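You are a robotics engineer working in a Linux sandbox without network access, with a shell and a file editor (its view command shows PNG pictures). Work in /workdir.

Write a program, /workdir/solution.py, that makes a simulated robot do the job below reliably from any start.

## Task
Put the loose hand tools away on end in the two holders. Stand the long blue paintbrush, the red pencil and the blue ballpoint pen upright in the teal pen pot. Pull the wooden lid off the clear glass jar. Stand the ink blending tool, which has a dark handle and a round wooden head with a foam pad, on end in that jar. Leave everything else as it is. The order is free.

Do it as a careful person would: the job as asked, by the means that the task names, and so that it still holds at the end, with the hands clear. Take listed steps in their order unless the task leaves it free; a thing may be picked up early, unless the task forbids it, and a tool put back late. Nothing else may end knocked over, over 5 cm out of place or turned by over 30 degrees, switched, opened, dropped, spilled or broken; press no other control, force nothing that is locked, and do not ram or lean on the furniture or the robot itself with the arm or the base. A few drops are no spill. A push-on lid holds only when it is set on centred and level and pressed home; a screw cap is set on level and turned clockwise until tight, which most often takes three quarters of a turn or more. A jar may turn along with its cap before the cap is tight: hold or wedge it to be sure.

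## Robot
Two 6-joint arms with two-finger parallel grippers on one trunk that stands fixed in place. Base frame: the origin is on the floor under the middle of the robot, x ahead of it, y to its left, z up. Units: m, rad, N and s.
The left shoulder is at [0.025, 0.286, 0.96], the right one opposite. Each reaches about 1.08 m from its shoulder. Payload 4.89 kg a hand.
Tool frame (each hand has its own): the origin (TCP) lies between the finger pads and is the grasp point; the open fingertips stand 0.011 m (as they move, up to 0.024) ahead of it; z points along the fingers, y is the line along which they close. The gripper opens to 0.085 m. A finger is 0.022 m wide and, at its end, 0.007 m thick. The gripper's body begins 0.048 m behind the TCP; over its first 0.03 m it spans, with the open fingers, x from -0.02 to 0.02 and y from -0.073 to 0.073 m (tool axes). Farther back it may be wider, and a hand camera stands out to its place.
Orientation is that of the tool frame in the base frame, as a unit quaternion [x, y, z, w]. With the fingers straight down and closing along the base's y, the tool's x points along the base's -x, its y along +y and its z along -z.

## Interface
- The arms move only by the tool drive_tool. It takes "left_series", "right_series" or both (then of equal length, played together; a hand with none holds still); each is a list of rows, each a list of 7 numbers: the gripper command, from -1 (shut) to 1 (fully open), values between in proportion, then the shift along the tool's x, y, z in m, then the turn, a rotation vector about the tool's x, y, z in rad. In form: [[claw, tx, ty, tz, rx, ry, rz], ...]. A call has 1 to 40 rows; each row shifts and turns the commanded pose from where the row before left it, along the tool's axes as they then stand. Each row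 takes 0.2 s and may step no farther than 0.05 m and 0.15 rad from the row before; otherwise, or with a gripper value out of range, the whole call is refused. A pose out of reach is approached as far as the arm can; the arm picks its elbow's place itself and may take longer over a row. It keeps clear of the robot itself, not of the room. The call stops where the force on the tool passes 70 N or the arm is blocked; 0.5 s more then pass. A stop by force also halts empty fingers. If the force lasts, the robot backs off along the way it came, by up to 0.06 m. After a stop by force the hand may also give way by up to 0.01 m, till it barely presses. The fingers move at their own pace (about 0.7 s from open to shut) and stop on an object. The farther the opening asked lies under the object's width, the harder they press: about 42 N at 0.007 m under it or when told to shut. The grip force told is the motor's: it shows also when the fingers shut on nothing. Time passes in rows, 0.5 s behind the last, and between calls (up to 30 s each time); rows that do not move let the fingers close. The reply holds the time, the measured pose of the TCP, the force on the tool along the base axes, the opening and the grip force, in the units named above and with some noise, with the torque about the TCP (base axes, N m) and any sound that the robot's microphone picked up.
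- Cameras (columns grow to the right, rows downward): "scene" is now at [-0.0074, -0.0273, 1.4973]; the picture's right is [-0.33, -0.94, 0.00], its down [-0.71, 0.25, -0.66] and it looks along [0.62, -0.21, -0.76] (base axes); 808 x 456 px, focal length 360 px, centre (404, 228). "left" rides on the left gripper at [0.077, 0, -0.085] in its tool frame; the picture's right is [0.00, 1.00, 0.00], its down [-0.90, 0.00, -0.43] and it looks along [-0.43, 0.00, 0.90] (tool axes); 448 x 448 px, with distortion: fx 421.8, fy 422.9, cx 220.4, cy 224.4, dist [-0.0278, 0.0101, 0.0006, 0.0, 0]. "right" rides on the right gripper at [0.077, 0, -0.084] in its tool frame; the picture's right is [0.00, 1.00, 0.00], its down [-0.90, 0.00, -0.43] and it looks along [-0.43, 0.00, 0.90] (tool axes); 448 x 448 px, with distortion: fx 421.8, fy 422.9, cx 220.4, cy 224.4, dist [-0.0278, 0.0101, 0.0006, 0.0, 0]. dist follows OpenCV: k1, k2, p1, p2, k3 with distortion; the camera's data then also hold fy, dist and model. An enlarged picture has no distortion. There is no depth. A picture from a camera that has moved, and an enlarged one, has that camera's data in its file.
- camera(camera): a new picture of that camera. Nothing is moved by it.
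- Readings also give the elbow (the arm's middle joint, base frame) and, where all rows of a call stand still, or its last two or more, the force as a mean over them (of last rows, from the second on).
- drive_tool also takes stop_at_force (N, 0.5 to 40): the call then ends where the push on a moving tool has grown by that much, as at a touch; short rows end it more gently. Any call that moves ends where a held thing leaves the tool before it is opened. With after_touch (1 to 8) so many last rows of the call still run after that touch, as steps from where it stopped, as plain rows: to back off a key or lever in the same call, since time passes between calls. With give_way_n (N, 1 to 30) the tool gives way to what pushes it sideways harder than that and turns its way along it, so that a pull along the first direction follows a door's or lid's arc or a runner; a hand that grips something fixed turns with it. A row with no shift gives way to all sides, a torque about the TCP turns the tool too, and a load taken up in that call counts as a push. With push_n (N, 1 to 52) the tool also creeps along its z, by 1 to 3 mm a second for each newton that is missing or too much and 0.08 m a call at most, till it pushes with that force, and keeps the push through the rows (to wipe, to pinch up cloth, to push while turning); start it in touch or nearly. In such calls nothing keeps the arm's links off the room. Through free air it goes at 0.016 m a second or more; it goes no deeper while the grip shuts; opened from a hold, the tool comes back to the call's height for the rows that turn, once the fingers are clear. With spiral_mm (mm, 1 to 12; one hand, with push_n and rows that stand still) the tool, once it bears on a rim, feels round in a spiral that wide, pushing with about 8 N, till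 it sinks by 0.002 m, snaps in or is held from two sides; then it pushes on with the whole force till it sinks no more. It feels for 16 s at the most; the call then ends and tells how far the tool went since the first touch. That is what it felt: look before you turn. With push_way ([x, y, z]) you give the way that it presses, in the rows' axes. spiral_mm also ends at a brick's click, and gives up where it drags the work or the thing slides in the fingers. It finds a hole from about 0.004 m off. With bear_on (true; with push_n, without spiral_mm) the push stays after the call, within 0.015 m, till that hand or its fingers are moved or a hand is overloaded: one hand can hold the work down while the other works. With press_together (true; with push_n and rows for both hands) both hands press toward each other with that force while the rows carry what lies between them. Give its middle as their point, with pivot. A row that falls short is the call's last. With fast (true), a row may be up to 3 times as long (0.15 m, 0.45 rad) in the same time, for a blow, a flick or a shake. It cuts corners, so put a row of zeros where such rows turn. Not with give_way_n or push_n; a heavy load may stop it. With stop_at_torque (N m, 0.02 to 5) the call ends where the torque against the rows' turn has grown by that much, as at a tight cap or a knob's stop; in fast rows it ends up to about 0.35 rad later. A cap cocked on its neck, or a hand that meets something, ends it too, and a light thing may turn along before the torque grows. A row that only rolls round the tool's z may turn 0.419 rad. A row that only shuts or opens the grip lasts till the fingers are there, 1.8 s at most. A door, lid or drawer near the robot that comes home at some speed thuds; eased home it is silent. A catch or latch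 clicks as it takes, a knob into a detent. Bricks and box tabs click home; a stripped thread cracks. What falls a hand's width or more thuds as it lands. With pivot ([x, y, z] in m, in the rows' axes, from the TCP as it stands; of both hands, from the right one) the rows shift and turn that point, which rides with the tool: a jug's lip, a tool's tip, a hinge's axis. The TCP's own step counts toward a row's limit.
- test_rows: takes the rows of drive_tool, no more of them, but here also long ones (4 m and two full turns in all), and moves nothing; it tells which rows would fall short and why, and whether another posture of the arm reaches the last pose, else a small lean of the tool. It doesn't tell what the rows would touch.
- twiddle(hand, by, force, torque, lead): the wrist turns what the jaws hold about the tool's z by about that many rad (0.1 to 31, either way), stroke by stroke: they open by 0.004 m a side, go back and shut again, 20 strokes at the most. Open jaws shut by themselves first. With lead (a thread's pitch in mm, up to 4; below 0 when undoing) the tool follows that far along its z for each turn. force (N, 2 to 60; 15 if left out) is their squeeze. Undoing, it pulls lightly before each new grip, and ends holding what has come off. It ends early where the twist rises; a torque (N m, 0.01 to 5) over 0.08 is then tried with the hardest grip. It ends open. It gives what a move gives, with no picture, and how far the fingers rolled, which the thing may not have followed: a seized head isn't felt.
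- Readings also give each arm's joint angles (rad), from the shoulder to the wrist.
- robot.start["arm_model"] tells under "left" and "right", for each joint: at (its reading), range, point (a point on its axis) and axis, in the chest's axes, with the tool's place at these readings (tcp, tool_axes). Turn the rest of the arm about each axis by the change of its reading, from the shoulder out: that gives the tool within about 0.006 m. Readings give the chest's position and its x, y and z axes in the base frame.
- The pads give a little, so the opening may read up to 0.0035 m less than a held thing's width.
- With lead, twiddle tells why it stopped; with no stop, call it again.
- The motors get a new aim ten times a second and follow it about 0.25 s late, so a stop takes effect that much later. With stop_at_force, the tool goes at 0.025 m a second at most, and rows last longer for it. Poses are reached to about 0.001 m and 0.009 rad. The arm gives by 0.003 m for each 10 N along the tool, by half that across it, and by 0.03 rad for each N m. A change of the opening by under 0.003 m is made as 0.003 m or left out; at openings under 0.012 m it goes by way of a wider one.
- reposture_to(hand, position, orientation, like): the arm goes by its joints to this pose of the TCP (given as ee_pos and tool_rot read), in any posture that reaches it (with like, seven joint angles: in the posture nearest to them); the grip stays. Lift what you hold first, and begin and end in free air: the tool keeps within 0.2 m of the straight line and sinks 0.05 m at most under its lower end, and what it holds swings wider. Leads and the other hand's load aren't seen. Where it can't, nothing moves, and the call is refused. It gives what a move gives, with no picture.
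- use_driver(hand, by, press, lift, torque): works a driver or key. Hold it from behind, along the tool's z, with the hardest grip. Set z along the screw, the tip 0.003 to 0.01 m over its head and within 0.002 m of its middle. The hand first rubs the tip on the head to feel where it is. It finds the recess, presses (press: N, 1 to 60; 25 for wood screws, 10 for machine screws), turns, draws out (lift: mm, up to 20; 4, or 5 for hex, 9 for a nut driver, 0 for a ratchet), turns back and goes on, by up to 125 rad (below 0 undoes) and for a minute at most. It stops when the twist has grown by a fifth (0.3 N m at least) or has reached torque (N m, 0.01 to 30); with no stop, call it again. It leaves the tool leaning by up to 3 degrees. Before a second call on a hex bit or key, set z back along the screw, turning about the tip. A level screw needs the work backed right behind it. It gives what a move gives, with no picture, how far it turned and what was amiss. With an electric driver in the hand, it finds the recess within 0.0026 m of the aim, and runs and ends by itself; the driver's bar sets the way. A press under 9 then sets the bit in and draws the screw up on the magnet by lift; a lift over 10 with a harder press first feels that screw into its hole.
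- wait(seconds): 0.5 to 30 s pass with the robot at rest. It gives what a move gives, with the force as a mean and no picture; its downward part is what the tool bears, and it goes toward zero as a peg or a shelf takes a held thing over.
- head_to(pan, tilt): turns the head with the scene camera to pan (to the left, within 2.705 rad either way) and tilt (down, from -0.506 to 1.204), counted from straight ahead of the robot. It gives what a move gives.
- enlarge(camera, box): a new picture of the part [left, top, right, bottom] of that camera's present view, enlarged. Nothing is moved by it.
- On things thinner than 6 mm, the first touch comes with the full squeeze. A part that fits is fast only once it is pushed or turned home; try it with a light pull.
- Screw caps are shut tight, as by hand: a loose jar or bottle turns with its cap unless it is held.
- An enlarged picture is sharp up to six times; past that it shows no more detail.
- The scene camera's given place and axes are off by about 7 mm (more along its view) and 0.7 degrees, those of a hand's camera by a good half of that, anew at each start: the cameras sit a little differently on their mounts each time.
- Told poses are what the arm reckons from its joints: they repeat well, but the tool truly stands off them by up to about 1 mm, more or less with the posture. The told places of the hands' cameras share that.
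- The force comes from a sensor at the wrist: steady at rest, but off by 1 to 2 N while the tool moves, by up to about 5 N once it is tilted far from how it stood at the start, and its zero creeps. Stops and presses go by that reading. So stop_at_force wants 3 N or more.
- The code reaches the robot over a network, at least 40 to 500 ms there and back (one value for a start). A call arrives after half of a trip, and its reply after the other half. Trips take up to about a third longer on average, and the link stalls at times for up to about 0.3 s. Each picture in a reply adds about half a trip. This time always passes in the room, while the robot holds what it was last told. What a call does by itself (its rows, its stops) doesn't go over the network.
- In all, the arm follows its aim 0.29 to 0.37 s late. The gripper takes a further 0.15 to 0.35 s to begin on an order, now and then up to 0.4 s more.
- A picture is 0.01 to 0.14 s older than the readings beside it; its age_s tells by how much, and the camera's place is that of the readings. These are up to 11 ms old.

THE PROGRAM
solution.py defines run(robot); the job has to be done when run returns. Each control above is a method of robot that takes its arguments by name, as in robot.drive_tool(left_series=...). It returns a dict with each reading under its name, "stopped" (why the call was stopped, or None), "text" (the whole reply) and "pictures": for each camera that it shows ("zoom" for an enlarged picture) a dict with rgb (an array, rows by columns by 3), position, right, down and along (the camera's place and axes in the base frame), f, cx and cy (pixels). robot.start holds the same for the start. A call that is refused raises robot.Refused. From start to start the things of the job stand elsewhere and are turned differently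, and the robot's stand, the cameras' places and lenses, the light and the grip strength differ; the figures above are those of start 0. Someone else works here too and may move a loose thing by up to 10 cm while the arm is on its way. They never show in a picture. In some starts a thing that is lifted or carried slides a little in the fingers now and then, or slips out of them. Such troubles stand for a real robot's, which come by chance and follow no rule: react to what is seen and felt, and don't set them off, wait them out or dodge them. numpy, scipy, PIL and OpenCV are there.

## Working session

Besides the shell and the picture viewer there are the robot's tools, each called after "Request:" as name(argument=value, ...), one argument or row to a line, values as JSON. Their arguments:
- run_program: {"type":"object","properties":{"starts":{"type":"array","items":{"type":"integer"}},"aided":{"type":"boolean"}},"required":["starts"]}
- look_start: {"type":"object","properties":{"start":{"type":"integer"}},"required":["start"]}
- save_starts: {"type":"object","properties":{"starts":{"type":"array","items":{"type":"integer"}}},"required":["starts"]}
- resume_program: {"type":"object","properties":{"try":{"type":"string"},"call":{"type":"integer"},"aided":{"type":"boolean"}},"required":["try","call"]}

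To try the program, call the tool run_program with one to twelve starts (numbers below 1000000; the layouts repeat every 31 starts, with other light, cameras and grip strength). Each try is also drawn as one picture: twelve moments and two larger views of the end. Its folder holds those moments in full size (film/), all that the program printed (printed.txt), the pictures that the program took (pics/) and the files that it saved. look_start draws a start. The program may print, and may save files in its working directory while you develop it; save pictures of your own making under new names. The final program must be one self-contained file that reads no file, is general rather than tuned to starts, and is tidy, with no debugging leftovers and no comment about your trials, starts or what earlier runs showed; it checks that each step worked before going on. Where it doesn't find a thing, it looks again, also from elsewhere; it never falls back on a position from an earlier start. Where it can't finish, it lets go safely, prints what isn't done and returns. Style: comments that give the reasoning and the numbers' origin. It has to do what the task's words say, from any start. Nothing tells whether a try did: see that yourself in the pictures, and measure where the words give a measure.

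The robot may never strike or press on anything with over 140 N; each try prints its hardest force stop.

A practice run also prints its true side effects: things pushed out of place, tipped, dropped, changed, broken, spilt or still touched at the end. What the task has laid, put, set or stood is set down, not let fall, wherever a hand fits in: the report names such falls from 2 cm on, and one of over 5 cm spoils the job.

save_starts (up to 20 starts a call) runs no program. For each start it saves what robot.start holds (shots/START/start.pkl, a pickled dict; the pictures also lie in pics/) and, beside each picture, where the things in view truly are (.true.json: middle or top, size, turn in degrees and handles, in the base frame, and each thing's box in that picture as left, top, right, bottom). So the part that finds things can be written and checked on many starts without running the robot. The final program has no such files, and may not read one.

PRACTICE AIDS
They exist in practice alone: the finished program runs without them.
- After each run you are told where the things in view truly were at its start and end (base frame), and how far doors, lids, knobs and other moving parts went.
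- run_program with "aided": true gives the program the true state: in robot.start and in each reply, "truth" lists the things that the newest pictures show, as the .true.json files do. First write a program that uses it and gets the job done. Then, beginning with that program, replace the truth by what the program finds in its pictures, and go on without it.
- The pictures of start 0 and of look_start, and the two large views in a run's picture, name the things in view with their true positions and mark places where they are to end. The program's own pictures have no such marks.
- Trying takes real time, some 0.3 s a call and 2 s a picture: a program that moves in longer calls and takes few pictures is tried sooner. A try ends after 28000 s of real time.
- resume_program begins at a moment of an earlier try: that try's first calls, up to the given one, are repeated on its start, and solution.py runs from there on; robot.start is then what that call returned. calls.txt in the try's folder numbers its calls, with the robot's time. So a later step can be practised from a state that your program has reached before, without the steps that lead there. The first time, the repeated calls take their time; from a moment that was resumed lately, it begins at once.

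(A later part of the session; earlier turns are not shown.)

```bash
cd /workdir; cat src/50_plan.py
```

```text
# ---------------------------------------------------------------------------------------------
# Plans. Each lists the ways to do a step, drops those out of reach or too tight, and takes the
# cheapest. A cost of 1 is about one joint at its limit, or a bare touch with something.
# ---------------------------------------------------------------------------------------------

EMPTY = np.zeros((0, 4))
BETWEEN_PADS = np.array([[0, 0, ahead, 0.011] for ahead in (0.01, -0.003, -0.016, -0.03)])      # as spheres
HOVER = 0.045           # the hand takes its last look from this height over a tool
TILTS = (0.0, -0.3, 0.3, -0.6, 0.6)     # of a hand that picks; more would bring its body to the table
LIFT = 0.018            # the jar is carried just clear of the lying rods, which are 0.01 m thick
SIDE_RUN = 0.09         # the side hand starts this far back, with its fingertips clear of the jar
PULL = 0.035            # the lid's plug is 0.01 m long
TAKE_RUN = 0.075        # a hand that takes a tool over starts this far back, clear of its top

# The heights of the fingertips when a hand takes a can from above. On the closed jar they stay
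# 0.003 m above the glass.
TIP_HEIGHT = {"lid": HEIGHT["closed jar"] - LID_RIM + 0.003, "jar": HEIGHT["jar"] - 0.022}

# A grip on a lying tool, `along` from its foot and tilted toward that.
Pinch = namedtuple("Pinch", "hand along tilt flip")
Taking = namedtuple("Taking", "hand hold roll")
Handover = namedtuple("Handover", "pinch offer taking")
Insertion = namedtuple("Insertion", "cost above down leaned away choice")
Opening = namedtuple("Opening", "top_hand grip way side")


def tightness(gap):
    """A cost that grows from 0 at a gap of 0.03 m to 1 at a touch."""
    return np.clip(1 - gap / 0.03, 0, 1) ** 2


def working_opening(tool, along):
    """The opening with which the fingers go round a tool: 0.012 m to spare on either side."""
    return 2 * tool.radius(along) + 0.024


def release_opening(tool):
    """In the jar there is room for only 0.004 m a side."""
    return 2 * tool.radius(tool.grip) + (0.008 if tool.holder == "jar" else 0.022)


def pick_pose(tool, line, pinch):
    """The hand on a lying tool, with the pads' lowest corner 0.001 m over the table."""
    point = tool.point(line, pinch.along)
    pose = reaching(point, azimuth_of(-line.axis), pinch.tilt, pinch.flip)
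    # A tilted pad meets the tool as far from its lower edge as from its end.
    inset = (point[2] - TABLE - 0.001) / (np.cos(pinch.tilt) + abs(np.sin(pinch.tilt)))
    pose = shifted(pose, (PAD_HALF_WIDTH - inset) * np.sign(pinch.tilt) * pinch.flip * pose[:3, 0])
    return backed(pose, tip_ahead(2 * tool.radius(pinch.along)) - inset)


def deep_hold(tool, slant):
    """The line of a tool, in the hand's frame, that crosses the middle of the pads at this angle."""
    axis = -np.array([np.sin(slant), 0, np.cos(slant)])
    return Line((tip_ahead(2 * tool.radius(tool.grip)) - tool.depth) * UP - tool.grip * axis, axis)


def holding(line, held, roll):
    """The hand that has a tool on this line, given its line in the hand's frame.

    `roll` turns the hand about the tool; at 0 the fingers close along a level line.
    """
    level, roll = unit(np.cross(UP + [1e-6, 0, 0], line.axis)), np.asarray(roll)[..., None]
    across = np.cos(roll) * level + np.sin(roll) * np.cross(line.axis, level)
    closing = np.cross(held.axis, np.cross([0, 1, 0], held.axis))
    return make_pose(line.foot, across, line.axis) @ np.linalg.inv(make_pose(held.foot, closing, held.axis))


def can_pose(centre, what, azimuth, tilt, flip):
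    return backed(reaching(centre + TIP_HEIGHT[what] * UP, azimuth, tilt, flip), tip_ahead(2 * CAN_RADIUS))


class Planner:
    """Chooses hands, grips and places."""

    def __init__(self, rig):
        self.rig, self.room = rig, rig.room
        self.whim = 0.0         # chance in the costs, so that a step that failed is tried another way

    def rate(self, hand, stages, least=0.008, **how):
        """The cost of moves, each given by the same stages; infinite where one is not possible."""
        q, gap = self.rig.assess(hand, np.stack(np.broadcast_arrays(*stages), -3), **how)
        gap = gap.min(-1)
        cost = self.rig.arms[hand].strain(q).max(-1) + tightness(gap)
        cost = cost + self.whim * self.rig.random.random(gap.shape)
        unwound = np.ptp(q[..., 5], axis=-1) < np.pi    # the last joint cannot pass its limit
        return np.where((gap >= least) & unwound, cost, np.inf)

    def effort(self, hand, poses, near=None):
        """A small cost for turning the joints far from where they are, or from another pose."""
        arm = self.rig.arms[hand]
        start = self.rig.joints(hand) if near is None else arm.inverse(near)[0]
        return 0.1 * np.abs(arm.inverse(poses)[0] - start).max(-1)

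    def viewpoint(self, hand, points, distances, slants, ignore=(), extra=None):
        """The cost and the pose for the hand's camera to look at these points.

        `slants` are the angles of the line of sight from straight down. `extra` adds a cost for
        the lines of sight.
        """
        azimuth, slant, distance, flip = combinations(circle(24), slants, distances, (1, -1))
        sight = np.sin(slant)[:, None] * heading(azimuth) - np.cos(slant)[:, None] * UP
        eye = (points.min(0) + points.max(0)) / 2 - distance[:, None] * sight
        poses = reaching(eye, azimuth, slant + flip * SQUINT, flip)
        poses = shifted(poses, -poses[:, :3, :3] @ CAMERA_PLACE)
        cost = self.rate(hand, [poses], 0.025, opening=FULL_OPENING) + self.effort(hand, poses) + 0.5 * slant
        usable = np.flatnonzero(np.isfinite(cost))
        if not len(usable):
            return np.inf, None
        share = np.linspace(0.03, 0.9, 24)[:, None, None]
        rays = points + share * (eye[usable, None, None] - points)
        centres, radii = self.rig.body(OTHER[hand], loaded=False)
        blocked = self.room.things_gap(rays, ignore) < 0.005
        blocked |= np.any(np.linalg.norm(rays[..., None, :] - centres, axis=-1) < radii + 0.005, -1)
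        cost = cost[usable] + 6 * blocked.any(1).mean(-1) + distance[usable]
        if extra:
            cost += extra(sight[usable])
        return cost.min(), poses[usable[np.argmin(cost)]]

    def leanings(self, tool):
        """For 12 directions of leaning a rod in the pot: the best place for its foot, the turn and a cost.

        A rod that leans from the middle of the smooth floor slides to the far wall, to a lean of 34
        degrees. One that stands at the wall rolls round the rim. So its foot goes part of the way
        toward the rim that it is leaned on; less far where another rod is in the way.
        """
        pot, inside = self.room.cans["pot"], self.room.inside("pot")
        rim = pot.height - FLOOR
        out = BORE - tool.radius(rim) - rim * np.tan(tool.lean + np.array([0, 0.05, 0.1, 0.15]))
        # The rim's place is known to about 0.002 m. The first rod is leaned that much too far, so
        # that it does not fall on the rim. That nudges the pot, so later ones are let go short of it.
        lean = np.arctan((BORE - tool.radius(rim) - out + (-0.0015 if inside else 0.0025)) / rim)
        toward = heading(circle(12))[:, None]
        foot = pot.centre + FLOOR * UP + out[:, None] * toward
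        # The rods go to different sides. The first leans neither into the hands' way in nor, should
        # it slide, out of their reach: across the table, away from the arm that has farther to come.
        cost = 5 * (lean - lean[0]) + (not inside) * (1 - toward[..., 1] * np.sign(pot.centre[1]))
        for _, line in map(self.room.tools.get, inside):
            cost = cost + np.maximum(toward @ unit(line.axis * [1, 1, 0]) + 0.5, 0)
        others = [name for name in [*self.room.cans, *self.room.tools] if name not in inside]
        for angle in (0 * lean[:, None], lean[:, None] / 2, lean[:, None]):
            points = tool.points(Line(foot, np.cos(angle) * UP + np.sin(angle) * toward), 40)
            gap = self.room.things_gap(points, others) - tool.radius(np.linspace(0, tool.length, 40))
            cost = cost + np.clip(1 - gap.min(-1) / 0.008, 0, 2) ** 2
        best = np.arange(12), np.argmin(cost, 1)
        return foot[best], (lean[:, None] * np.cross(UP, toward))[best], cost[best]

    def insertion(self, hand, tool, held, near=None, choice=None):
        """The cheapest way to stand a held tool in its holder. An earlier choice stays while it is good."""
        holder = self.room.cans[tool.holder]
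        if tool.holder == "jar":
            # The fingers reach into the jar too. It is they that have to be in its middle.
            roll, offset = combinations(circle(24), (0, 0.003, 0.006))
            toward = unit(holding(Line(holder.centre, UP), held, roll)[:, :3, 2] * [1, 1, 0])
            foot, lean, cost = holder.centre + FLOOR * UP + offset[:, None] * toward, 0 * toward, offset
        else:
            roll, index = combinations(circle(24), np.arange(12))
            foot, lean, cost = (values[index] for values in self.leanings(tool))
        down = holding(Line(foot, UP), held, roll)
        leaned = turned(down, lean, foot)
        # The foot has to come in clear even if the tool has slid unseen to the end of the grip.
        above = shifted(down, (self.room.top(tool.holder) + tool.spare - TABLE) * UP)
        away = shifted(down, TAKE_RUN * UP) if tool.holder == "jar" else backed(leaned, TAKE_RUN)
        halfway = shifted(down, (above - down)[:, :3, 3] / 2)
        # The spheres are 0.002 m too fat. That is spent only on a tool that has swung in the hand.
        least = 0.001 if near is None else -0.002
        cost = cost + self.rate(hand, [above, halfway, down, leaned, away], least, load=BETWEEN_PADS,
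                                opening=release_opening(tool), ignore=[tool.name], other=False)
        if near is not None:
            cost = cost + self.effort(hand, above, near)
        still_good = choice is not None and cost[choice] < cost.min() + 0.6 + self.whim
        best = choice if still_good else np.argmin(cost)
        return Insertion(cost[best], above[best], down[best], leaned[best], away[best], best)

    def free_lines(self, tool, heights, rises):
        """Lines over the bare strip, with the foot at these heights and rising at these angles."""
        spots = self.room.spots(0.05)
        index, yaw, height, rise = combinations(np.arange(len(spots)), circle(12), heights, rises)
        axis = np.cos(rise)[:, None] * heading(yaw) + np.sin(rise)[:, None] * UP
        foot = spots[index] - tool.length / 2 * axis * [1, 1, 0] + (tool.girth + height)[:, None] * UP
        points = tool.points(Line(foot, axis), 6)
        free = np.all(self.room.things_gap(points, [tool.name]) > tool.girth + 0.02, -1)
        free &= np.all((points[..., 0] > self.room.edge + 0.04) & (points[..., 0] < self.room.back), -1)
        return part_of(Line(foot, axis), free)

    def rate_round(self, hand, tool, along, stages, **how):
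        """The cost of moves with the open fingers round a tool, wherever the other arm is."""
        how = {"opening": working_opening(tool, along), "load": EMPTY, **how}
        return self.rate(hand, stages, ignore=[tool.name], other=False, **how)

    def pinches(self, tool, line):
        """The ways to pick a lying tool up, each with its cost, the cheapest first."""
        options = []
        for pinch in itertools.starmap(Pinch, itertools.product(HANDS, tool.pinches, TILTS, (1, -1))):
            pose = pick_pose(tool, line, pinch)
            cost = self.rate_round(pinch.hand, tool, pinch.along, [shifted(pose, HOVER * UP), pose], low=True)
            if np.isfinite(cost):
                options.append((cost + abs(pinch.tilt) + 15 * abs(pinch.along - tool.pinches[0]), pinch))
        return sorted(options)

    def takings(self, hand, tool, lines, rolls):
        """The ways to take a tool deep from these lines and on to its holder, with poses and costs."""
        options = []
        for hold in (deep_hold(tool, slant) for slant in tool.slants):
            onward = self.insertion(hand, tool, hold).cost
            for roll in rolls if np.isfinite(onward) else ():
                poses = holding(lines, hold, roll)
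                cost = self.rate_round(hand, tool, tool.grip, [backed(poses, TAKE_RUN), poses])
                # The pen lies with its clip to the side, and a pad that bears on the clip holds it badly.
                cost = cost + 1.5 * (tool is PEN) * np.cos(roll) ** 2
                options.append((Taking(hand, hold, roll), poses, onward + cost))
        return options

    def way_out(self, tool, line):
        """The shift that draws a standing tool clear along its axis, and out of its holder."""
        rise = 0.025 + HEIGHT[tool.holder] * (tool.name in self.room.inside(tool.holder))
        return rise * line.axis / line.axis[2] + 0.005 * UP

    def taking(self, tool, line):
        """How to take a standing tool, or None."""
        options = []
        for hand in HANDS:
            for taking, pose, cost in self.takings(hand, tool, line, circle(12)):
                stages = [backed(pose, TAKE_RUN / 2), pose, shifted(pose, self.way_out(tool, line))]
                # No second rod may come between the pads.
                cost += self.rate_round(hand, tool, tool.grip, stages, load=BETWEEN_PADS)
                options.append((cost, taking))
        cost, taking = min(options, key=lambda option: option[0], default=(np.inf, None))
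        return taking if np.isfinite(cost) else None

    def offers(self, tool, line, pinch, lines):
        """The poses in which a hand offers a tool on these lines, and their costs. Near and low is safest."""
        pick, middles = pick_pose(tool, line, pinch), tool.middle(lines)
        poses = holding(lines, line_to_local(pick, line), np.pi * (pinch.flip < 0))
        way = 1.5 * flat_distance(middles, tool.middle(line)) + 2.5 * self.effort(pinch.hand, poses, pick)
        return poses, (self.rate_round(pinch.hand, tool, pinch.along, [backed(poses, HOVER), poses])
                       + way + 4 * (middles[:, 2] - TABLE))

    def handover(self, tool, line):
        """How one hand picks a lying tool up and the other takes it from there, or None.

        The table leaves the fingertips only 0.003 m of a rod to pinch, too little for a safe
        carry. So that grip is used for a short, low way, and the other hand's deep one for the rest.
        """
        lines = self.free_lines(tool, (0.035, 0.09), (0.0, 0.4, 0.8))
        pinches = [(cost, pinch) for cost, pinch in self.pinches(tool, line)
                   if tool.grip - pinch.along > 0.05]       # leaves room for the other hand
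        best = np.inf, None
        for giver in HANDS:
            own = [(cost, pinch) for cost, pinch in pinches if pinch.hand == giver][:8]
            options = self.takings(OTHER[giver], tool, lines, circle(4)) if own else []
            if not options:
                continue
            takings, takes, take_costs = zip(*options)
            offers, offer_costs = zip(*(self.offers(tool, line, pinch, lines) for _, pinch in own))
            offers, takes = np.array(offers), np.array(takes)
            costs = (np.array([[cost] for cost, _ in own]) + offer_costs)[:, None] + take_costs
            # Last, the two arms have to keep clear of each other.
            order = np.argsort(costs, axis=None)[:min(np.isfinite(costs).sum(), 6000)]
            for start in range(0, len(order), 300):
                giving, taking, index = np.unravel_index(order[start:start + 300], costs.shape)
                total = costs[giving, taking, index]
                if total[0] >= best[0]:
                    break
                offer, take = offers[giving, index], takes[taking, index]
                gap = self.between_arms(giver, [offer, backed(offer, HOVER)], [take, backed(take, TAKE_RUN)],
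                                        working_opening(tool, tool.pinches[0]))
                total = np.where(gap > 0.008, total + tightness(gap), np.inf)
                pick = np.argmin(total)
                if total[pick] < best[0]:
                    best = total[pick], Handover(own[giving[pick]][1], offer[pick], takings[taking[pick]])
        return best[1]

    def laying(self, hand, tool, held):
        """A pose that lays a held tool on a free part of the table, in both hands' reach, or None."""
        lines = self.free_lines(tool, (0.0,), (0.0, 0.25, 0.6, 1.0, np.pi / 2))
        rise = lines.axis[:, 2] * ((lines.axis[:, 2] < 0.99) | (tool is not INK))       # it stands by itself
        crowding = np.clip(1 - self.room.free_radius(tool.points(lines, 6)).min(-1) / 0.08, 0, 1)
        poses = np.concatenate([holding(lines, held, roll) for roll in (0, np.pi)])
        aside = np.abs(tool.middle(lines)[:, 1])
        cost = (np.tile(4 * rise + 2 * crowding + aside, 2) + 2.5 * self.effort(hand, poses)
                + self.rate(hand, [shifted(poses, HOVER * UP), poses], low=True))
        return poses[np.argmin(cost)] if np.isfinite(cost).any() else None

    def top_grips(self, hand, centre, what):
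        """Poses that take the jar or its lid from above, and their costs, the cheapest first."""
        azimuth, tilt, flip = combinations(circle(18), (0.0, 0.25, 0.5), (1, -1))
        poses = can_pose(centre, what, azimuth, tilt, flip)
        cost = self.rate_top(hand, poses) + tilt + np.where((tilt == 0) & (flip == -1), np.inf, 0)
        order = [index for index in np.argsort(cost) if np.isfinite(cost[index])]
        return poses[order], cost[order]

    def rate_top(self, hand, poses):
        return self.rate(hand, [backed(poses, 0.085), shifted(poses, PULL * UP), poses],
                         opening=FULL_OPENING, load=EMPTY, ignore=["jar"], other=False)

    def jar_way(self, hand, grip, start, goal):
        """The points of the cheapest low way for the jar, which keeps its turn, or None."""
        if flat_distance(start, goal) < 0.001:
            return [start]
        step, own = 0.0125, ["jar"] + self.room.inside("jar")
        points = np.vstack([start, goal, table_grid(*self.room.region(start, np.inf), step).reshape(-1, 3)])
        rods = [name for name, (_, line) in self.room.tools.items() if name != INK.name and not stands(line)]
        room = np.minimum(self.room.free_radius(points, own + rods),
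                          self.room.things_gap(points + (HEIGHT["jar"] + LIFT) * UP, own)) - CAN_RADIUS
        # Close to its ends the way may be as tight as they are.
        need = np.min(room[:2] - 0.002 + 0.15 * flat_distance(points[:, None], points[:2]), 1)
        usable = room >= np.minimum(need, 0.012)
        points, room = points[usable], room[usable]
        over_rods = self.room.free_radius(points, own) - CAN_RADIUS < np.minimum(room, 0.01)
        poses = shifted(grip, points - start + LIFT * UP)
        cost = (1 + over_rods + 3 * np.clip(1 - room / 0.04, 0, 2) ** 2
                + self.rate(hand, [poses], opening=FULL_OPENING, load=EMPTY, ignore=own, other=False))
        pairs = spatial.KDTree(points).query_pairs(2.3 * step, output_type="ndarray").T
        weights = flat_distance(*points[pairs]) * cost[pairs].sum(0) + 1e-9
        graph = sparse.coo_matrix((weights, pairs), (len(points), len(points)))
        _, onward = dijkstra(graph, directed=False, indices=1, return_predecessors=True)
        way = [0]
        while onward[way[-1]] >= 0:
            way.append(onward[way[-1]])
        return list(points[way]) if way[-1] == 1 else None

    def opening(self):
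        """How to open the jar: one hand takes the lid from above, the other the glass from the side.

        If both cannot get at it where it stands, the upper hand first carries it between them.
        """
        home = self.room.cans["jar"].centre
        spots = self.room.spots(0.025)
        room = self.room.free_radius(spots, ["jar"]) - CAN_RADIUS
        spots, room = np.vstack([home, spots[room > 0.015]]), np.append(1, room[room > 0.015])
        carrying = 0.6 + flat_distance(spots, home) + np.clip(1 - room / 0.04, 0, 1) / 2
        carrying[0] = 0
        index, azimuth, tilt = combinations(np.arange(len(spots)), circle(24), (1.31, 1.2))
        sides = backed(reaching(spots[index] + 0.047 * UP, azimuth, tilt), 0.005)
        best = np.inf, None
        for top_hand in HANDS:
            side_hand = OTHER[top_hand]
            grips, grip_cost = self.top_grips(top_hand, home, "lid")
            if not len(grips):
                continue
            costs = carrying[index] + self.rate(side_hand, [backed(sides, SIDE_RUN), sides],
                                                opening=FULL_OPENING, ignore=["jar"], other=False)
            for choice in np.argsort(costs)[:150]:
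                if costs[choice] + grip_cost[0] >= best[0]:
                    break
                spot, side = spots[index[choice]], sides[choice]
                tops = shifted(grips, spot - home)
                gap = self.between_arms(top_hand, [tops, shifted(tops, PULL * UP)],
                                        [side, backed(side, SIDE_RUN)])
                total = costs[choice] + grip_cost + self.rate_top(top_hand, tops) + tightness(gap)
                total[gap < 0.004] = np.inf
                pick = np.argmin(total)
                way = self.jar_way(top_hand, grips[pick], home, spot) if total[pick] < best[0] else None
                if way:
                    best = total[pick], Opening(top_hand, grips[pick], way, side)
        return best[1]

    def between_arms(self, hand, stages, other_stages, opening=FULL_OPENING):
        """The least gap between the arms, each in any of its stages, for stacks of such moves."""
        def body(name, poses):
            arm = self.rig.arms[name]
            centres, radii = arm.spheres(arm.inverse(np.stack(poses, -3))[0], gripper_spheres(opening))
            return centres.reshape(*centres.shape[:-3], -1, 3), np.tile(radii, len(poses))

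        return spheres_gap(*body(hand, stages), *body(OTHER[hand], other_stages))

    def lid_rest(self, hand, grip, start, keep_free):
        """A pose for laying the lid on the table, well away from all else, or None.

        `grip` is the hand's pose when the lid is on the jar at `start`.
        """
        spots = self.room.spots(0.03)
        room = np.minimum(self.room.free_radius(spots), self.room.things_gap(spots + 0.005 * UP) - 0.01)
        apart = self.room.things_gap(spots + 0.005 * UP)
        for a, b in zip(keep_free, keep_free[1:]):
            lane = segment_distance(spots, a, b) - CAN_RADIUS
            room, apart = np.minimum(room, lane), np.minimum(apart, lane)
        usable = np.flatnonzero(room > CAN_RADIUS + 0.012)
        index, turn = combinations(usable, (0, -0.7, 0.7, -1.4, 1.4))
        drop = HEIGHT["closed jar"] - HEIGHT["lid"]
        poses = shifted(turned(grip, turn[:, None] * UP, start), spots[index] - start - drop * UP)
        cost = self.rate(hand, [shifted(poses, 0.06 * UP), poses], low=True, opening=FULL_OPENING, load=EMPTY)
        cost += 3 * np.clip(1 - apart[index] / 0.14, 0, 1) ** 2
        cost += 2.5 * flat_distance(spots[index], start) + 0.1 * np.abs(turn)
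        return poses[np.argmin(cost)] if np.isfinite(cost).any() else None

    def jar_move(self, start, goal):
        """The hand, its grip and the way for carrying the jar, or None."""
        options = []
        for hand in HANDS:
            grips, cost = self.top_grips(hand, start, "jar" if self.room.jar_is_open() else "lid")
            if len(grips):
                cost = cost + self.rate_top(hand, shifted(grips, goal - start)) + self.effort(hand, grips)
                options += [(cost[index], hand, grips[index]) for index in np.flatnonzero(np.isfinite(cost))]
        for _, hand, grip in sorted(options, key=lambda option: option[0])[:20]:
            way = self.jar_way(hand, grip, start, goal)
            if way:
                return hand, grip, way
        return None
```

```bash
cd /workdir; cat src/70_job.py
```

```text
# ---------------------------------------------------------------------------------------------
# The job.
# ---------------------------------------------------------------------------------------------

class Job:
    """Surveys the table, does the next step that is still open, and so on until none is left."""

    MOST_TRIES = 7          # of one step
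    SURVEY, LAST_LOOK = "survey the table", "take a last look at the holders"

    def __init__(self, robot):
        self.room = Room()
        self.rig = Rig(robot, self.room)
        self.planner = Planner(self.rig)
        self.eyes = Eyes(self.rig, self.planner)
        self.held = {}              # by hand: the tool in it and its line in the hand's frame
        self.jar_home = None        # where the jar stood, as long as it has been carried off
        self.checked = False        # whether both holders were looked at since the last step

    # ----- Small moves

    def set_down(self, hand, pose, window):
        """Lower the hand until it touches, which has to be within a window round this pose."""
        touched = self.rig.feel(hand, shifted(pose, -window * UP), 2 * window)
        if not touched:
            raise Trouble(f"the {hand} hand met nothing on its way down")
        if self.rig.pose(hand)[2, 3] - pose[2, 3] > window:
            raise Trouble(f"the {hand} hand met something too soon on its way down")

    def expect_grip(self, hand, width, what):
        """The pads give by up to 0.0035 m, and a tapered thing is gripped a little off its place."""
        if abs(self.rig.width(hand) - width) > min(0.006, 0.7 * width):
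            raise Trouble(f"the {what} is not in the {hand} hand")

    def release(self, hand, opening):
        self.rig.grip(hand, opening)
        self.rig.load[hand] = EMPTY
        self.held.pop(hand, None)

    def hold(self, hand, tool, held):
        self.held[hand] = tool, held
        self.rig.load[hand] = tool.spheres(held)

    # ----- The jar

    def enclose(self, hand, pose, run):
        """Slide the open fingers over the jar along their length, and grip.

        They clear it by only 0.0025 m a side. If one touches, the hand tries a little to the side.
        """
        for aside in (0, 0.002, -0.002, 0.004, -0.004):
            goal = shifted(pose, aside * pose[:3, 1])
            self.rig.glide(hand, backed(goal, run))
            if not self.rig.feel(hand, goal, run):
                self.rig.grip(hand, 0)
                self.expect_grip(hand, 2 * CAN_RADIUS, "jar")
                return
            self.rig.glide(hand, backed(goal, run))
        raise Trouble(f"the {hand} hand did not get round the jar")

    def take_jar(self, hand, grip):
        """Grip the jar or its lid from above. Returns the wrist's force from before."""
        planned = self.room.cans["jar"].centre
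        self.rig.asked[hand] = FULL_OPENING
        self.rig.travel(hand, backed(grip, 0.085))
        seen = self.eyes.spot_can([self.eyes.snap(hand)], "jar", planned, 0.03)
        if seen is None or flat_distance(seen, planned) > 0.015:
            raise Trouble("the jar is not where it was")
        shift = seen - planned
        empty = self.rig.force(hand)
        self.enclose(hand, shifted(grip, shift), 0.032 if self.room.jar_is_open() else 0.023)
        return empty

    def carry_jar(self, hand, way):
        """Carry the gripped jar low along a way and stand it at its end."""
        self.eyes.confirm(hand, ["jar"])
        start, can = self.rig.pose(hand), self.room.cans["jar"]
        stations = [shifted(start, point - can.centre + LIFT * UP) for point in [can.centre, *way[1:]]]
        try:
            self.rig.glide(hand, stations[0], 0.1)
            path = np.concatenate([straight(a, b) for a, b in zip(stations, stations[1:])])
            if self.rig.follow(hand, path, 0.35):
                raise Trouble("carrying the jar was stopped")
            self.set_down(hand, shifted(stations[-1], -LIFT * UP), LIFT - 0.002)
            self.expect_grip(hand, 2 * CAN_RADIUS, "jar")
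        finally:
            self.room.put_can("jar", can.centre + self.rig.pose(hand)[:3, 3] - start[:3, 3], can.bore < 0)

    def open_jar(self):
        rig, room = self.rig, self.room
        self.eyes.inspect("jar")
        self.rig.park_both()
        if room.jar_is_open():
            return
        plan = self.planner.opening()
        if plan is None:
            raise Trouble("the hands cannot both get at the jar")
        top, side = plan.top_hand, OTHER[plan.top_hand]
        empty = self.take_jar(top, plan.grip)
        if len(plan.way) > 1:
            if self.jar_home is None:
                self.jar_home = room.cans["jar"].centre
            self.carry_jar(top, plan.way)
        centre = room.cans["jar"].centre
        side_grip = shifted(plan.side, centre - plan.way[-1])
        rig.asked[side] = FULL_OPENING
        rig.travel(side, backed(side_grip, SIDE_RUN))
        self.enclose(side, side_grip, 0.045)

        grip = rig.pose(top)
        self.eyes.lid_pulled = True
        rig.glide(top, shifted(grip, PULL * UP), 0.08)
        self.expect_grip(top, 2 * CAN_RADIUS, "lid")
        self.release(side, FULL_OPENING)
        rig.glide(side, backed(rig.pose(side), SIDE_RUN))
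        # The lid weighs 0.5 N, and 3.3 N with the jar hanging from it.
        if empty[2] - rig.force(top)[2] > 1.9:
            raise Trouble("the lid did not come off")
        room.put_can("jar", centre)
        rig.park(side)
        self.lay_lid(top, grip, plan.way)

    def lay_lid(self, hand, grip, way):
        """`grip` is the pose in which the hand held the lid on the jar. The jar's way back stays free."""
        rig, centre = self.rig, self.room.cans["jar"].centre
        middle = centre + (HEIGHT["closed jar"] - HEIGHT["lid"] / 2) * UP
        ring = to_local(grip, middle + (CAN_RADIUS - HEIGHT["lid"] / 2) * heading(circle(8)))
        rig.load[hand] = np.column_stack([ring, np.full(len(ring), HEIGHT["lid"] / 2)])
        home = [] if self.jar_home is None else [self.jar_home]
        rest = self.planner.lid_rest(hand, grip, centre, home + way + [centre])
        if rest is None:
            raise Trouble("there is no place for the lid")
        rig.travel(hand, shifted(rest, 0.06 * UP), 0.5, low=True)
        self.set_down(hand, rest, 0.012)
        self.expect_grip(hand, 2 * CAN_RADIUS, "lid")
        self.room.put_can("lid", to_base(rig.pose(hand), ring.mean(0)))
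        self.release(hand, FULL_OPENING)
        rig.glide(hand, backed(rig.pose(hand), 0.05))

    def return_jar(self):
        self.eyes.inspect("jar")
        self.rig.park_both()
        if flat_distance(self.room.cans["jar"].centre, self.jar_home) > 0.02:
            plan = self.planner.jar_move(self.room.cans["jar"].centre, self.jar_home)
            if plan is None:
                raise Trouble("there is no way back for the jar")
            hand, grip, way = plan
            self.take_jar(hand, grip)
            self.carry_jar(hand, way)
            self.release(hand, FULL_OPENING)
            self.rig.glide(hand, backed(self.rig.pose(hand), 0.06))
        self.jar_home = None

    # ----- The tools

    def look_again(self, hand, tool, line):
        """The line of a tool on the table, as seen by the hand that is about to take it."""
        line, score = find_again(self.eyes.snap(hand), tool, line)
        if score < LEAST_PART_FIT:
            raise Trouble(f"the {tool.name} is not where it was")
        return line

    def pick(self, tool, pinch):
        """Pinch a lying tool off the table and lift it."""
        rig, hand, line = self.rig, pinch.hand, self.room.tools[tool.name][1]
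        opening, width = working_opening(tool, pinch.along), 2 * tool.radius(pinch.along)
        rig.asked[hand] = opening
        rig.travel(hand, shifted(pick_pose(tool, line, pinch), HOVER * UP))
        self.eyes.confirm(hand)
        line = self.look_again(hand, tool, line)
        pose = pick_pose(tool, line, pinch)
        rig.glide(hand, shifted(pose, (HOVER - 0.01) * UP))
        # The table is felt for. The fingers then rise by as much as they grow in closing, and 0.001 m.
        rise = (tip_ahead(width) - tip_ahead(opening)) * np.cos(pinch.tilt) + 0.001
        self.set_down(hand, shifted(pose, -rise * UP), 0.005)
        rig.glide(hand, shifted(pose, max(rig.pose(hand)[2, 3] + rise - pose[2, 3], 0) * UP), 0.1)
        rig.grip(hand, 0)
        self.expect_grip(hand, width, tool.name)
        self.hold(hand, tool, line_to_local(pose, line))
        del self.room.tools[tool.name]
        rig.glide(hand, shifted(pose, 0.03 * UP), 0.2)
        self.expect_grip(hand, width, tool.name)

    def take(self, tool, taking, pinch=None):
        """Take a tool deep between the pads: from the other hand's pinch, or else from where it stands."""
        rig, (hand, hold, roll), giver = self.rig, taking, OTHER[taking.hand]
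        line = line_to_base(rig.pose(giver), self.held[giver][1]) if pinch else self.room.tools[tool.name][1]
        opening = rig.asked[hand] = working_opening(tool, tool.grip)
        rig.travel(hand, backed(holding(line, hold, roll), TAKE_RUN))
        # A pinched tool that is still there is within a few mm of its place. This hand sees it
        # nearly end on and could not tell that better.
        if pinch:
            self.expect_grip(giver, 2 * tool.radius(pinch.along), tool.name)
        elif tool.name not in self.room.inside(tool.holder):
            line = self.look_again(hand, tool, line)
        pose = holding(line, hold, roll)
        rig.glide(hand, backed(pose, TAKE_RUN - 0.01))
        try:
            if rig.feel(hand, pose, 0.005):
                raise Trouble(f"the fingers met something at the {tool.name}")
            rig.grip(hand, 0)
            self.expect_grip(hand, 2 * tool.radius(tool.grip), tool.name)
        except Trouble:
            rig.grip(hand, opening)
            rig.line(hand, backed(pose, TAKE_RUN), 0.2)
            raise
        self.hold(hand, tool, hold)
        if pinch:
            self.release(giver, working_opening(tool, pinch.along))
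            rig.glide(giver, backed(rig.pose(giver), HOVER))
            rig.park(giver)
        else:
            clear = shifted(pose, self.planner.way_out(tool, line))
            del self.room.tools[tool.name]
            rig.glide(hand, shifted(pose, 0.005 * UP), 0.1)
            rig.glide(hand, clear, 0.2)
        self.expect_grip(hand, 2 * tool.radius(tool.grip), tool.name)

    def grasp(self, tool):
        """Get a tool into a deep grip. Returns the hand, or None if it was only laid in a freer place."""
        line = self.room.tools[tool.name][1]
        if stands(line):
            taking = self.planner.taking(tool, line)
            if taking:
                self.take(tool, taking)
                return taking.hand
        elif plan := self.planner.handover(tool, line):
            self.pick(tool, plan.pinch)
            self.rig.travel(plan.pinch.hand, plan.offer, 0.6, low=True)
            self.take(tool, plan.taking, plan.pinch)
            return plan.taking.hand
        elif pinches := self.planner.pinches(tool, line):
            self.pick(tool, pinches[0][1])
            self.let_go(pinches[0][1].hand)
            return None
        raise Trouble(f"no hand can take the {tool.name}")

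    def insert(self, hand):
        """Stand the held tool in its holder."""
        rig, (tool, held) = self.rig, self.held[hand]
        width = rig.width(hand)
        plan = self.planner.insertion(hand, tool, held, rig.pose(hand))
        # The tool may slide on the way, or the holder be moved: look until a look changes little.
        for _ in range(4):
            if not np.isfinite(plan.cost):
                raise Trouble(f"the {tool.name} cannot be brought into the {tool.holder}")
            # The margin of a way covers the last 0.02 m of a slide.
            rig.travel(hand, plan.above, 0.5, [(0.02 - tool.spare) * held.axis])
            held = self.eyes.watch(hand, tool, held)
            self.hold(hand, tool, held)
            rig.park(OTHER[hand])
            plan = self.planner.insertion(hand, tool, held, rig.pose(hand), plan.choice)
            if np.isfinite(plan.cost) and len(straight(rig.pose(hand), plan.above)) < 5:
                break
        else:
            raise Trouble(f"the {tool.name} did not settle over the {tool.holder}")
        rig.glide(hand, plan.above)
        try:
            self.set_down(hand, plan.down, 0.025)
            self.expect_grip(hand, width, tool.name)
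            self.eyes.confirm(hand)         # the bare table would feel the same as the holder's floor
        except Trouble:
            rig.line(hand, plan.above, 0.2)
            raise
        # The touch tells where the floor is along the tool; it is leaned about that point.
        down = shifted(plan.down, (rig.pose(hand)[2, 3] - plan.down[2, 3] + 0.0005) * UP)
        leaned = plan.leaned @ np.linalg.inv(plan.down) @ down
        rig.glide(hand, leaned, 0.1)
        self.room.tools[tool.name] = tool, line_to_base(plan.leaned, held)
        self.release(hand, release_opening(tool))
        rig.glide(hand, shifted(leaned, (plan.away - plan.leaned)[:3, 3]), 0.15)

    def brush_needs_righting(self):
        """Whether the brush has slid in the pot, and a hand can get at it.

        The other rods reach too little over the rim to be taken again.
        """
        if BRUSH.name not in self.room.inside("pot"):
            return False
        line = self.room.tools[BRUSH.name][1]
        slid = angle_between(line.axis, UP) > 0.4       # midway between how it is left and its far rest
        return slid and self.planner.taking(BRUSH, line) is not None

    def put_away(self, tool):
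        """Take a tool to its holder. If the brush slides in the pot meanwhile, it is stood anew."""
        self.eyes.inspect(tool.holder)
        self.eyes.inspect(tool.name)
        if tool.name in self.room.inside(tool.holder):
            return
        for _ in range(4):
            self.rig.park_both()
            hand = self.grasp(tool)
            if hand is None:
                return
            self.insert(hand)
            self.rig.park(hand)
            self.eyes.check_holder(tool.holder)
            if not self.brush_needs_righting():
                return
            tool = BRUSH
            self.eyes.inspect("pot")
            self.eyes.check_holder("pot")

    # ----- The whole

    def let_go(self, hand):
        """Put down what a hand still holds, open it and draw it clear."""
        rig = self.rig
        if rig.asked[hand] == 0 and rig.width(hand) > 0.002:
            if hand in self.held:
                with contextlib.suppress(Trouble):      # failing that, it is put down where it is
                    rig.park(OTHER[hand])
                    pose = self.planner.laying(hand, *self.held[hand])
                    if pose is not None:
                        rig.travel(hand, shifted(pose, HOVER * UP), 0.5, low=True)
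            pose = rig.pose(hand)
            rig.feel(hand, shifted(pose, (TABLE - pose[2, 3]) * UP), 0.0)
        if rig.asked[hand] == 0:
            self.release(hand, min(rig.width(hand) + 0.012, FULL_OPENING))
        rig.draw_clear(hand)

    def check(self):
        for holder in ("jar", "pot"):
            self.eyes.check_holder(holder)
        self.checked = True

    def open_steps(self):
        """What is left to do, in the best order: a description, an action and whether it can be done now."""
        room, steps = self.room, []
        if self.eyes.head_shift is None:
            steps.append(("calibrate the cameras", self.eyes.align, True))
        for tool in TOOLS:
            if tool.name not in room.tools:         # hidden from the head; the arms must know to avoid it
                steps.append((f"find the {tool.name}", functools.partial(self.eyes.inspect, tool.name), True))
        if not room.jar_is_open():
            steps.append(("pull the lid off the jar", self.open_jar, True))
        if self.jar_home is not None:
            steps.append(("put the jar back in its place", self.return_jar, True))
        for tool in TOOLS:
            if tool.name not in room.inside(tool.holder):
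                ready = room.jar_is_open() if tool.holder == "jar" else "pot" in room.cans
                action = functools.partial(self.put_away, tool)
                steps.append((f"stand the {tool.name} in the {tool.holder}", action, ready))
        if not self.checked:
            steps.append((self.LAST_LOOK, self.check, True))
        return steps

    def free_hands(self):
        """Leave both hands empty and clear. The empty one goes first, so that the other has room."""
        for hand in sorted(HANDS, key=lambda hand: hand in self.held):
            try:
                self.let_go(hand)
            except (Trouble, self.rig.robot.Refused) as trouble:
                print(f"Could not free the {hand} hand: {trouble}")

    def work(self):
        tries, failures = Counter(), Counter()
        while failures[self.SURVEY] < self.MOST_TRIES:
            name = self.SURVEY
            try:
                self.rig.park_both()
                self.eyes.survey()
                steps = [step for step in self.open_steps() if step[2] and tries[step[0]] < self.MOST_TRIES]
                if not steps:
                    break
                # A step that keeps failing waits for the others, which may clear its way.
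                steps.sort(key=lambda step: (step[0] == self.LAST_LOOK, failures[step[0]] // 3))
                name, action, _ = steps[0]
                tries[name] += 1
                self.planner.whim, self.checked = 0.3 * failures[name], False
                action()
            except Exception as trouble:        # whatever went wrong, no hand may be left holding on
                print(f"Could not {name}: {trouble}")
                failures[name] += 1
                self.free_hands()
        left = [name for name, _, _ in self.open_steps()]
        print("Not done: " + "; ".join(left) if left else "The job is done.")


def run(robot):
    Job(robot).work()
```

```bash
cd /workdir; cat src/60_eyes.py
```

```text
# ---------------------------------------------------------------------------------------------
# Looking. The head surveys the table; the hands' cameras measure what is about to be touched.
# ---------------------------------------------------------------------------------------------

# How each can is seen, and the least score that counts. The thresholds, here and for the tools,
# lie midway between the fits of the real things and the best fits anywhere else on the table.
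# The pot's glossy wall mirrors the table up to about 0.07 m.
CAN_FITS = {
    "pot": (functools.partial(can_fit, layer=TEAL, bottom=0, top=HEIGHT["pot"], sure=0.07), 0.42),
    "closed jar": (functools.partial(lid_fit, top=HEIGHT["closed jar"]), 0.5),
    "lid": (functools.partial(lid_fit, top=HEIGHT["lid"]), 0.5),
    "jar": (glass_fit, 0.62)}
LEAST_TOOL_FIT = 0.55
LEAST_PART_FIT = 0.4        # for a tool that is partly hidden, by the fingers or by its holder

TABLE_MIDDLE, ANYWHERE = np.array([0.8, -0.12, TABLE]), 2.0
TOOL_NAMED = {tool.name: tool for tool in TOOLS}


def corners(centre, reach, height):
    return centre + np.array(list(itertools.product((-reach, reach), (-reach, reach), (0, height))))


class Eyes:
    """Takes the pictures and keeps the room up to date."""

    def __init__(self, rig, planner):
        self.rig, self.planner, self.robot, self.room = rig, planner, rig.robot, rig.room
        self.mount = {}                 # the measured shift and turn of each hand's camera (tool axes)
        self.woods = defaultdict(list)  # the table's colour in each picture of each camera
        self.head = None                # the scene camera's geometry
        self.head_shift = None          # the measured error in its place
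        self.lid_pulled = False         # until then, the jar is found by its lid

    def develop(self, camera, data, *corrections):
        """Each camera's first pictures are of the bare table, and most later ones show much of it."""
        self.woods[camera].append(wood_colour(data["rgb"]))
        return Picture(data, np.median(self.woods[camera], 0), *corrections)

    def snap(self, hand):
        shift, turn = self.mount.get(hand, np.zeros((2, 3))) @ self.rig.pose(hand)[:3, :3].T
        return self.develop(hand, self.robot.camera(camera=hand)["pictures"][hand], shift, turn)

    def zoom(self, points):
        """An enlarged picture from the head that shows these points."""
        if self.head is None:
            self.rig.reading = self.robot.head_to(pan=-0.1, tilt=0.8)
            self.head = Camera(self.robot.camera(camera="scene")["pictures"]["scene"])
        pixels, size = self.head.project(points), self.head.size
        half = size / 2 * np.clip(np.max(np.ptp(pixels, axis=0) / size), 1 / 6, 1)
        middle = np.clip((pixels.min(0) + pixels.max(0)) / 2, half, size - half)
        box = [int(value) for value in (*(middle - half), *(middle + half))]
        data = self.robot.enlarge(camera="scene", box=box)["pictures"]["zoom"]
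        return self.develop("scene", data, 0 if self.head_shift is None else self.head_shift)

    # ----- Reading pictures

    def fit_can(self, pictures, kind, near, reach):
        """The centre of a can within reach of a point, or None."""
        fit, least = CAN_FITS[kind]
        taken = [can.centre for name, can in self.room.cans.items() if name not in kind]

        def score(picture, centres):
            free = np.all([flat_distance(centres, other) > 0.06 for other in taken], 0)
            return fit(picture, centres) * free

        region = self.room.region(near, reach)
        centre, best = best_of(find_centre(picture, score, *region) for picture in pictures)
        return centre if best >= least else None

    def spot_can(self, pictures, name, near, reach):
        """Like fit_can; for the jar it also notes whether the lid is on."""
        if name == "jar" and self.lid_pulled and "lid" not in self.room.cans:
            lid_on_jar = self.fit_can(pictures, "closed jar", self.room.cans["jar"].centre, 0.015)
            self.lid_pulled = lid_on_jar is None
        closed = name == "jar" and not self.lid_pulled
        centre = self.fit_can(pictures, "closed jar" if closed else name, near, reach)
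        if centre is not None:
            self.room.put_can(name, centre, closed)
        return centre

    def spot_tools(self, pictures, near, reach):
        """The lines of the tools that are loose within reach of a point, by name.

        Three of them are blue. The surest fit goes first and claims its pixels.
        """
        def claim(tool, line):
            for picture in pictures:
                picture.erase(tool, line)

        def best_fit(tool):
            finders = [find_lying] + [find_standing] * (tool.holder == "jar")
            region = self.room.region(near, reach)
            return best_of(find(picture, tool, *region) for picture in pictures for find in finders)

        for picture, can in itertools.product(pictures, self.room.cans.values()):
            picture.hide(silhouette(picture, can.centre, 0, can.height)[0])
        placed = self.room.inside("pot") + self.room.inside("jar")
        for name in placed:
            claim(*self.room.tools[name])
        fits, found = {tool: best_fit(tool) for tool in TOOLS if tool.name not in placed}, {}
        while fits:
            tool = max(fits, key=lambda tool: fits[tool][1])
            line, score = fits.pop(tool)
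            if score < LEAST_TOOL_FIT:
                break
            found[tool.name] = line
            claim(tool, line)
            for other, (rival, _) in fits.items():
                if rival is not None and flat_distance(other.middle(rival), tool.middle(line)) < 0.15:
                    fits[other] = best_fit(other)
        return found

    def spot(self, picture, name, near, reach):
        """Find a thing within reach of a point and enter it in the room. Returns its middle, or None."""
        if name not in TOOL_NAMED:
            return None if self.spot_can([picture], name, near, reach) is None else self.middle(name)
        line = self.spot_tools([picture], near, reach).get(name)
        if line is None:
            return None
        self.room.tools[name] = TOOL_NAMED[name], line
        return self.middle(name)

    def middle(self, name):
        if name in self.room.tools:
            tool, line = self.room.tools[name]
            return tool.middle(line)
        if name in self.room.cans:
            return self.room.cans[name].centre + 0.75 * self.room.cans[name].height * UP
        return None

    # ----- From the head

    def measure_strip(self, picture):
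        """Find the table's front edge, and where the bare wood behind it ends."""
        grid = table_grid((0.45, -0.4), (1.1, 0.1), 0.002)
        # Against the top, the floor is 0.35 as light and the table's front face 0.7.
        first = int(np.argmax(np.median(picture.sample(picture.light[None], 0, grid), 1) > 0.85))
        self.room.edge = grid[first, 0, 0]
        covered = np.mean(picture.sample(picture.wood[None], 0, grid), 1) < 0.4
        covered[:first + 60] = False
        self.room.back = grid[np.argmax(covered) if covered.any() else -1, 0, 0] - 0.015

    def survey(self):
        """Look the whole table over. The arms have to be parked."""
        tiles = [self.zoom(corners(TABLE_MIDDLE + [0, side * 0.38, 0], 0.3, 0.0)) for side in (-1, 0, 1)]
        self.measure_strip(tiles[1])
        for name in ("pot", "jar", "lid"):
            known = self.room.cans.get(name)
            if name == "lid" and not self.lid_pulled:
                continue
            # The head sees places up to 0.02 m off. Within that, a can stays where it was measured.
            if known is None or self.spot_can(tiles, name, known.centre, 0.03) is None:
                self.spot_can(tiles, name, TABLE_MIDDLE, ANYWHERE)
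            elif flat_distance(self.room.cans[name].centre, known.centre) < 0.02:
                self.room.put_can(name, known.centre, name == "jar" and not self.lid_pulled)
        for name, line in self.spot_tools(tiles, TABLE_MIDDLE, ANYWHERE).items():
            self.room.tools[name] = TOOL_NAMED[name], line

    def align(self):
        """Calibrate both hands' cameras, and the head's against them by the place of the pot."""
        for hand in HANDS:
            if hand not in self.mount:
                self.calibrate(hand)
                self.rig.park(hand)
        before = self.room.cans.get("pot")
        self.inspect("pot")
        self.rig.park_both()
        centre = self.room.cans["pot"].centre
        after = self.fit_can([self.zoom(corners(centre, 0.2, 0.1))], "pot", centre, 0.06)
        if after is None or before is None or flat_distance(after, before.centre) > 0.01:
            raise Trouble("the pot did not stay in its place")
        self.head_shift = centre - after
        self.room.cans = {"pot": self.room.cans["pot"]}

    # ----- From the hands

    def aim(self, hands, points, distances, slants, ignore=(), extra=None):
        """Bring one of these hands to where its camera shows the points. Returns which, or None."""
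        options = [(*self.planner.viewpoint(hand, points, distances, slants, ignore, extra), hand)
                   for hand in hands]
        _, pose, hand = min(options, key=lambda option: option[0])
        if pose is None:
            return None
        if OTHER[hand] in hands:
            self.rig.park(OTHER[hand])
        self.rig.asked[hand] = FULL_OPENING
        self.rig.travel(hand, pose)
        return hand

    def calibrate(self, hand):
        """Measure how a hand's camera sits, from six looks all round a bare part of the table."""
        spots = self.room.spots(0.02)
        cans = [can.centre for can in self.room.cans.values()]
        apart = np.min([flat_distance(spots, centre) for centre in cans] + [np.full(len(spots), 0.2)], 0)
        handy = np.array([self.room.edge + 0.14, 0.7 * self.rig.arms[hand].base[1]])
        spot = spots[np.argmax(2 * apart - flat_distance(spots, handy))]
        grid = table_grid((self.room.edge + 0.02, spot[1] - 0.22), (self.room.back, spot[1] + 0.22), 0.001)
        views = []
        for index, azimuth in enumerate(circle(6) + 0.5):
            if self.aim([hand], corners(spot, 0.05, 0.02), [(0.27, 0.4)[index % 2]], (SQUINT, 0.6),
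                        extra=lambda sights: -3 * unit(sights[:, :2]) @ heading(azimuth)[:2]):
                picture = self.snap(hand)
                # The jar and its lid have the wood's colour too, but do not lie in its plane.
                rays = (picture.position - grid) / (picture.position[2] - TABLE)
                clear = [flat_distance(grid + height * rays, centre) > 0.075
                         for centre in cans for height in (0, 0.055, 0.11)]
                views.append((picture, self.rig.pose(hand)[:3, :3], np.all(clear, 0).astype(np.float32)))
        mount, agreement = find_mount(views, grid) if len(views) > 2 else (None, 0)
        if agreement < 0.3:
            raise Trouble(f"the {hand} camera's views of the table do not agree")
        self.mount[hand] = mount

    def inspect(self, name, hands=HANDS):
        """Measure a thing from close by. If it is not where it was, search the table for it."""
        known, edge = self.middle(name), self.room.edge
        sweep = list(table_grid((edge + 0.12, -0.62), (edge + 0.5, 0.5), 0.26).reshape(-1, 3))
        sweep.sort(key=lambda point: flat_distance(point, TABLE_MIDDLE if known is None else known))
        for _ in range(16):
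            if known is not None:
                tool, line = self.room.tools.get(name, (None, None))
                points = tool.points(line) if tool else corners(on_table(known), 0.03, HEIGHT["pot"])
                distance = 0.16 + 0.75 * tool.length if tool else 0.27
                # A standing tool shows its colours only from the side.
                slants = (0.8, 1.0) if tool and stands(line) else (SQUINT, 0.15, 0.6, 0.85)
                own = [name] + self.room.inside(name)
                hand = self.aim(hands, points, (distance, distance + 0.08), slants, own)
                near = known
            elif sweep:
                near = sweep.pop(0)
                hand = self.aim(hands, corners(near, 0.1, 0.02), (0.42, 0.5), (0.15, SQUINT, 0.6, 0.85))
            else:
                break
            close = known is not None
            known = self.spot(self.snap(hand), name, near, 0.2) if hand else None
            if close and known is not None and flat_distance(known, near) < 0.04:
                return
        self.room.tools.pop(name, None)
        tool = TOOL_NAMED.get(name)
        holder = tool and self.room.cans.get(tool.holder)
        if not holder or holder.bore < 0:
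            raise Trouble(f"the {name} was not found")
        # A tool that is nowhere on the table may have slipped from the hand into its holder.
        self.room.tools[name] = tool, Line(holder.centre + FLOOR * UP, UP)
        self.check_holder(tool.holder)

    def sides(self, hands, points, distances, ignore, extra=None):
        """Pictures of these points from the side: from the hands, each from a new direction, and the head."""
        used = []

        def cost(sights):
            repeats = sum(np.clip(1 - angle_between(sights, sight), 0, 1) for sight in used)
            return 3 * repeats + (extra(sights) if extra else 0)

        for _ in range(3):
            hand = self.aim(hands, points, distances, (0.9, 1.1, 1.3), ignore, cost)
            if hand:
                picture = self.snap(hand)
                used.append(points.mean(0) - picture.position)
                yield picture
        yield self.zoom(np.vstack([points - 0.1, points + 0.1]))

    def confirm(self, hand, ignore=()):
        """Before a hand works low among the cans, see that those near it have not been moved.

        A view in which a can is partly hidden may misplace it, so one that shows it in its place decides.
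        """
        for name, can in self.room.cans.items():
            if name in ignore or not self.room.in_doubt(*self.rig.body(hand), [name]).any():
                continue
            moved, closed = None, name == "jar" and not self.room.jar_is_open()
            points, own = corners(can.centre, 0.025, can.height), [name] + self.room.inside(name)
            for picture in self.sides([OTHER[hand]], points, (0.42, 0.5), own):
                centre = self.fit_can([picture], "closed jar" if closed else name, can.centre, 0.12)
                if centre is not None:
                    moved = centre if flat_distance(centre, can.centre) > 0.02 else None
                    if moved is None:
                        break
            if moved is not None:
                self.room.put_can(name, moved, closed)
                raise Trouble(f"the {name} has been moved")
        self.rig.park(OTHER[hand])

    def watch(self, hand, tool, held):
        """Find the holder, and the tool that a hand holds over it. Returns its line in that hand's frame."""
        pose, holder = self.rig.pose(hand), self.room.cans[tool.holder]
        free = tool.grip - tool.depth - 0.005       # this much of it is out of the fingers
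        points = np.vstack([tool.point(line_to_base(pose, held), np.linspace(0, free - 0.01, 8)),
                            corners(holder.centre, 0.025, holder.height)])
        inside = self.room.inside(tool.holder)
        # It swings between the pads, which shows only from the side that they close along.
        for picture in self.sides([OTHER[hand]], points, (0.42, 0.5), [tool.holder] + inside,
                                  lambda sights: 3 * (1 - np.abs(sights @ pose[:3, 1]))):
            centre = self.fit_can([picture], tool.holder, holder.centre, 0.12)
            if centre is None:
                continue
            for name in inside:
                picture.erase(*self.room.tools[name])
            seen, score = find_held(picture, tool, pose, held)
            if score < LEAST_PART_FIT:
                continue
            # A side view tells the holder's place to about 0.008 m; one from above does better.
            if flat_distance(centre, holder.centre) > 0.008:
                self.room.put_can(tool.holder, centre)
                self.inspect(tool.holder, [OTHER[hand]])
            return seen
        raise Trouble(f"the {tool.name} and the {tool.holder} were not both seen")

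    def check_holder(self, holder):
        """See that the tools entered as standing in a holder do, and strike out those that do not."""
        names = sorted(self.room.inside(holder), key=lambda name: -TOOL_NAMED[name].length)
        if not names:
            return
        centre, doubted = self.room.cans[holder].centre, set(names)
        points = np.vstack([corners(centre, 0.025, HEIGHT[holder])]
                           + [tool.points(line) for tool, line in map(self.room.tools.get, names)])
        views = self.sides(HANDS, points, (0.34, 0.42), [holder] + names)
        # One view would leave the depth open. The longest tool shows most, and claims its pixels first.
        while doubted and (pictures := list(itertools.islice(views, 2))):
            for tool, expected in map(self.room.tools.get, names):
                line, score = find_upright(pictures, tool, centre, expected)
                if score >= LEAST_PART_FIT:
                    self.room.tools[tool.name] = tool, line
                    doubted.discard(tool.name)
                    for picture in pictures:
                        picture.erase(tool, line)
        for name in doubted:
            del self.room.tools[name]
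        if doubted:
            raise Trouble(f"not seen in the {holder}: {', '.join(doubted)}")
```

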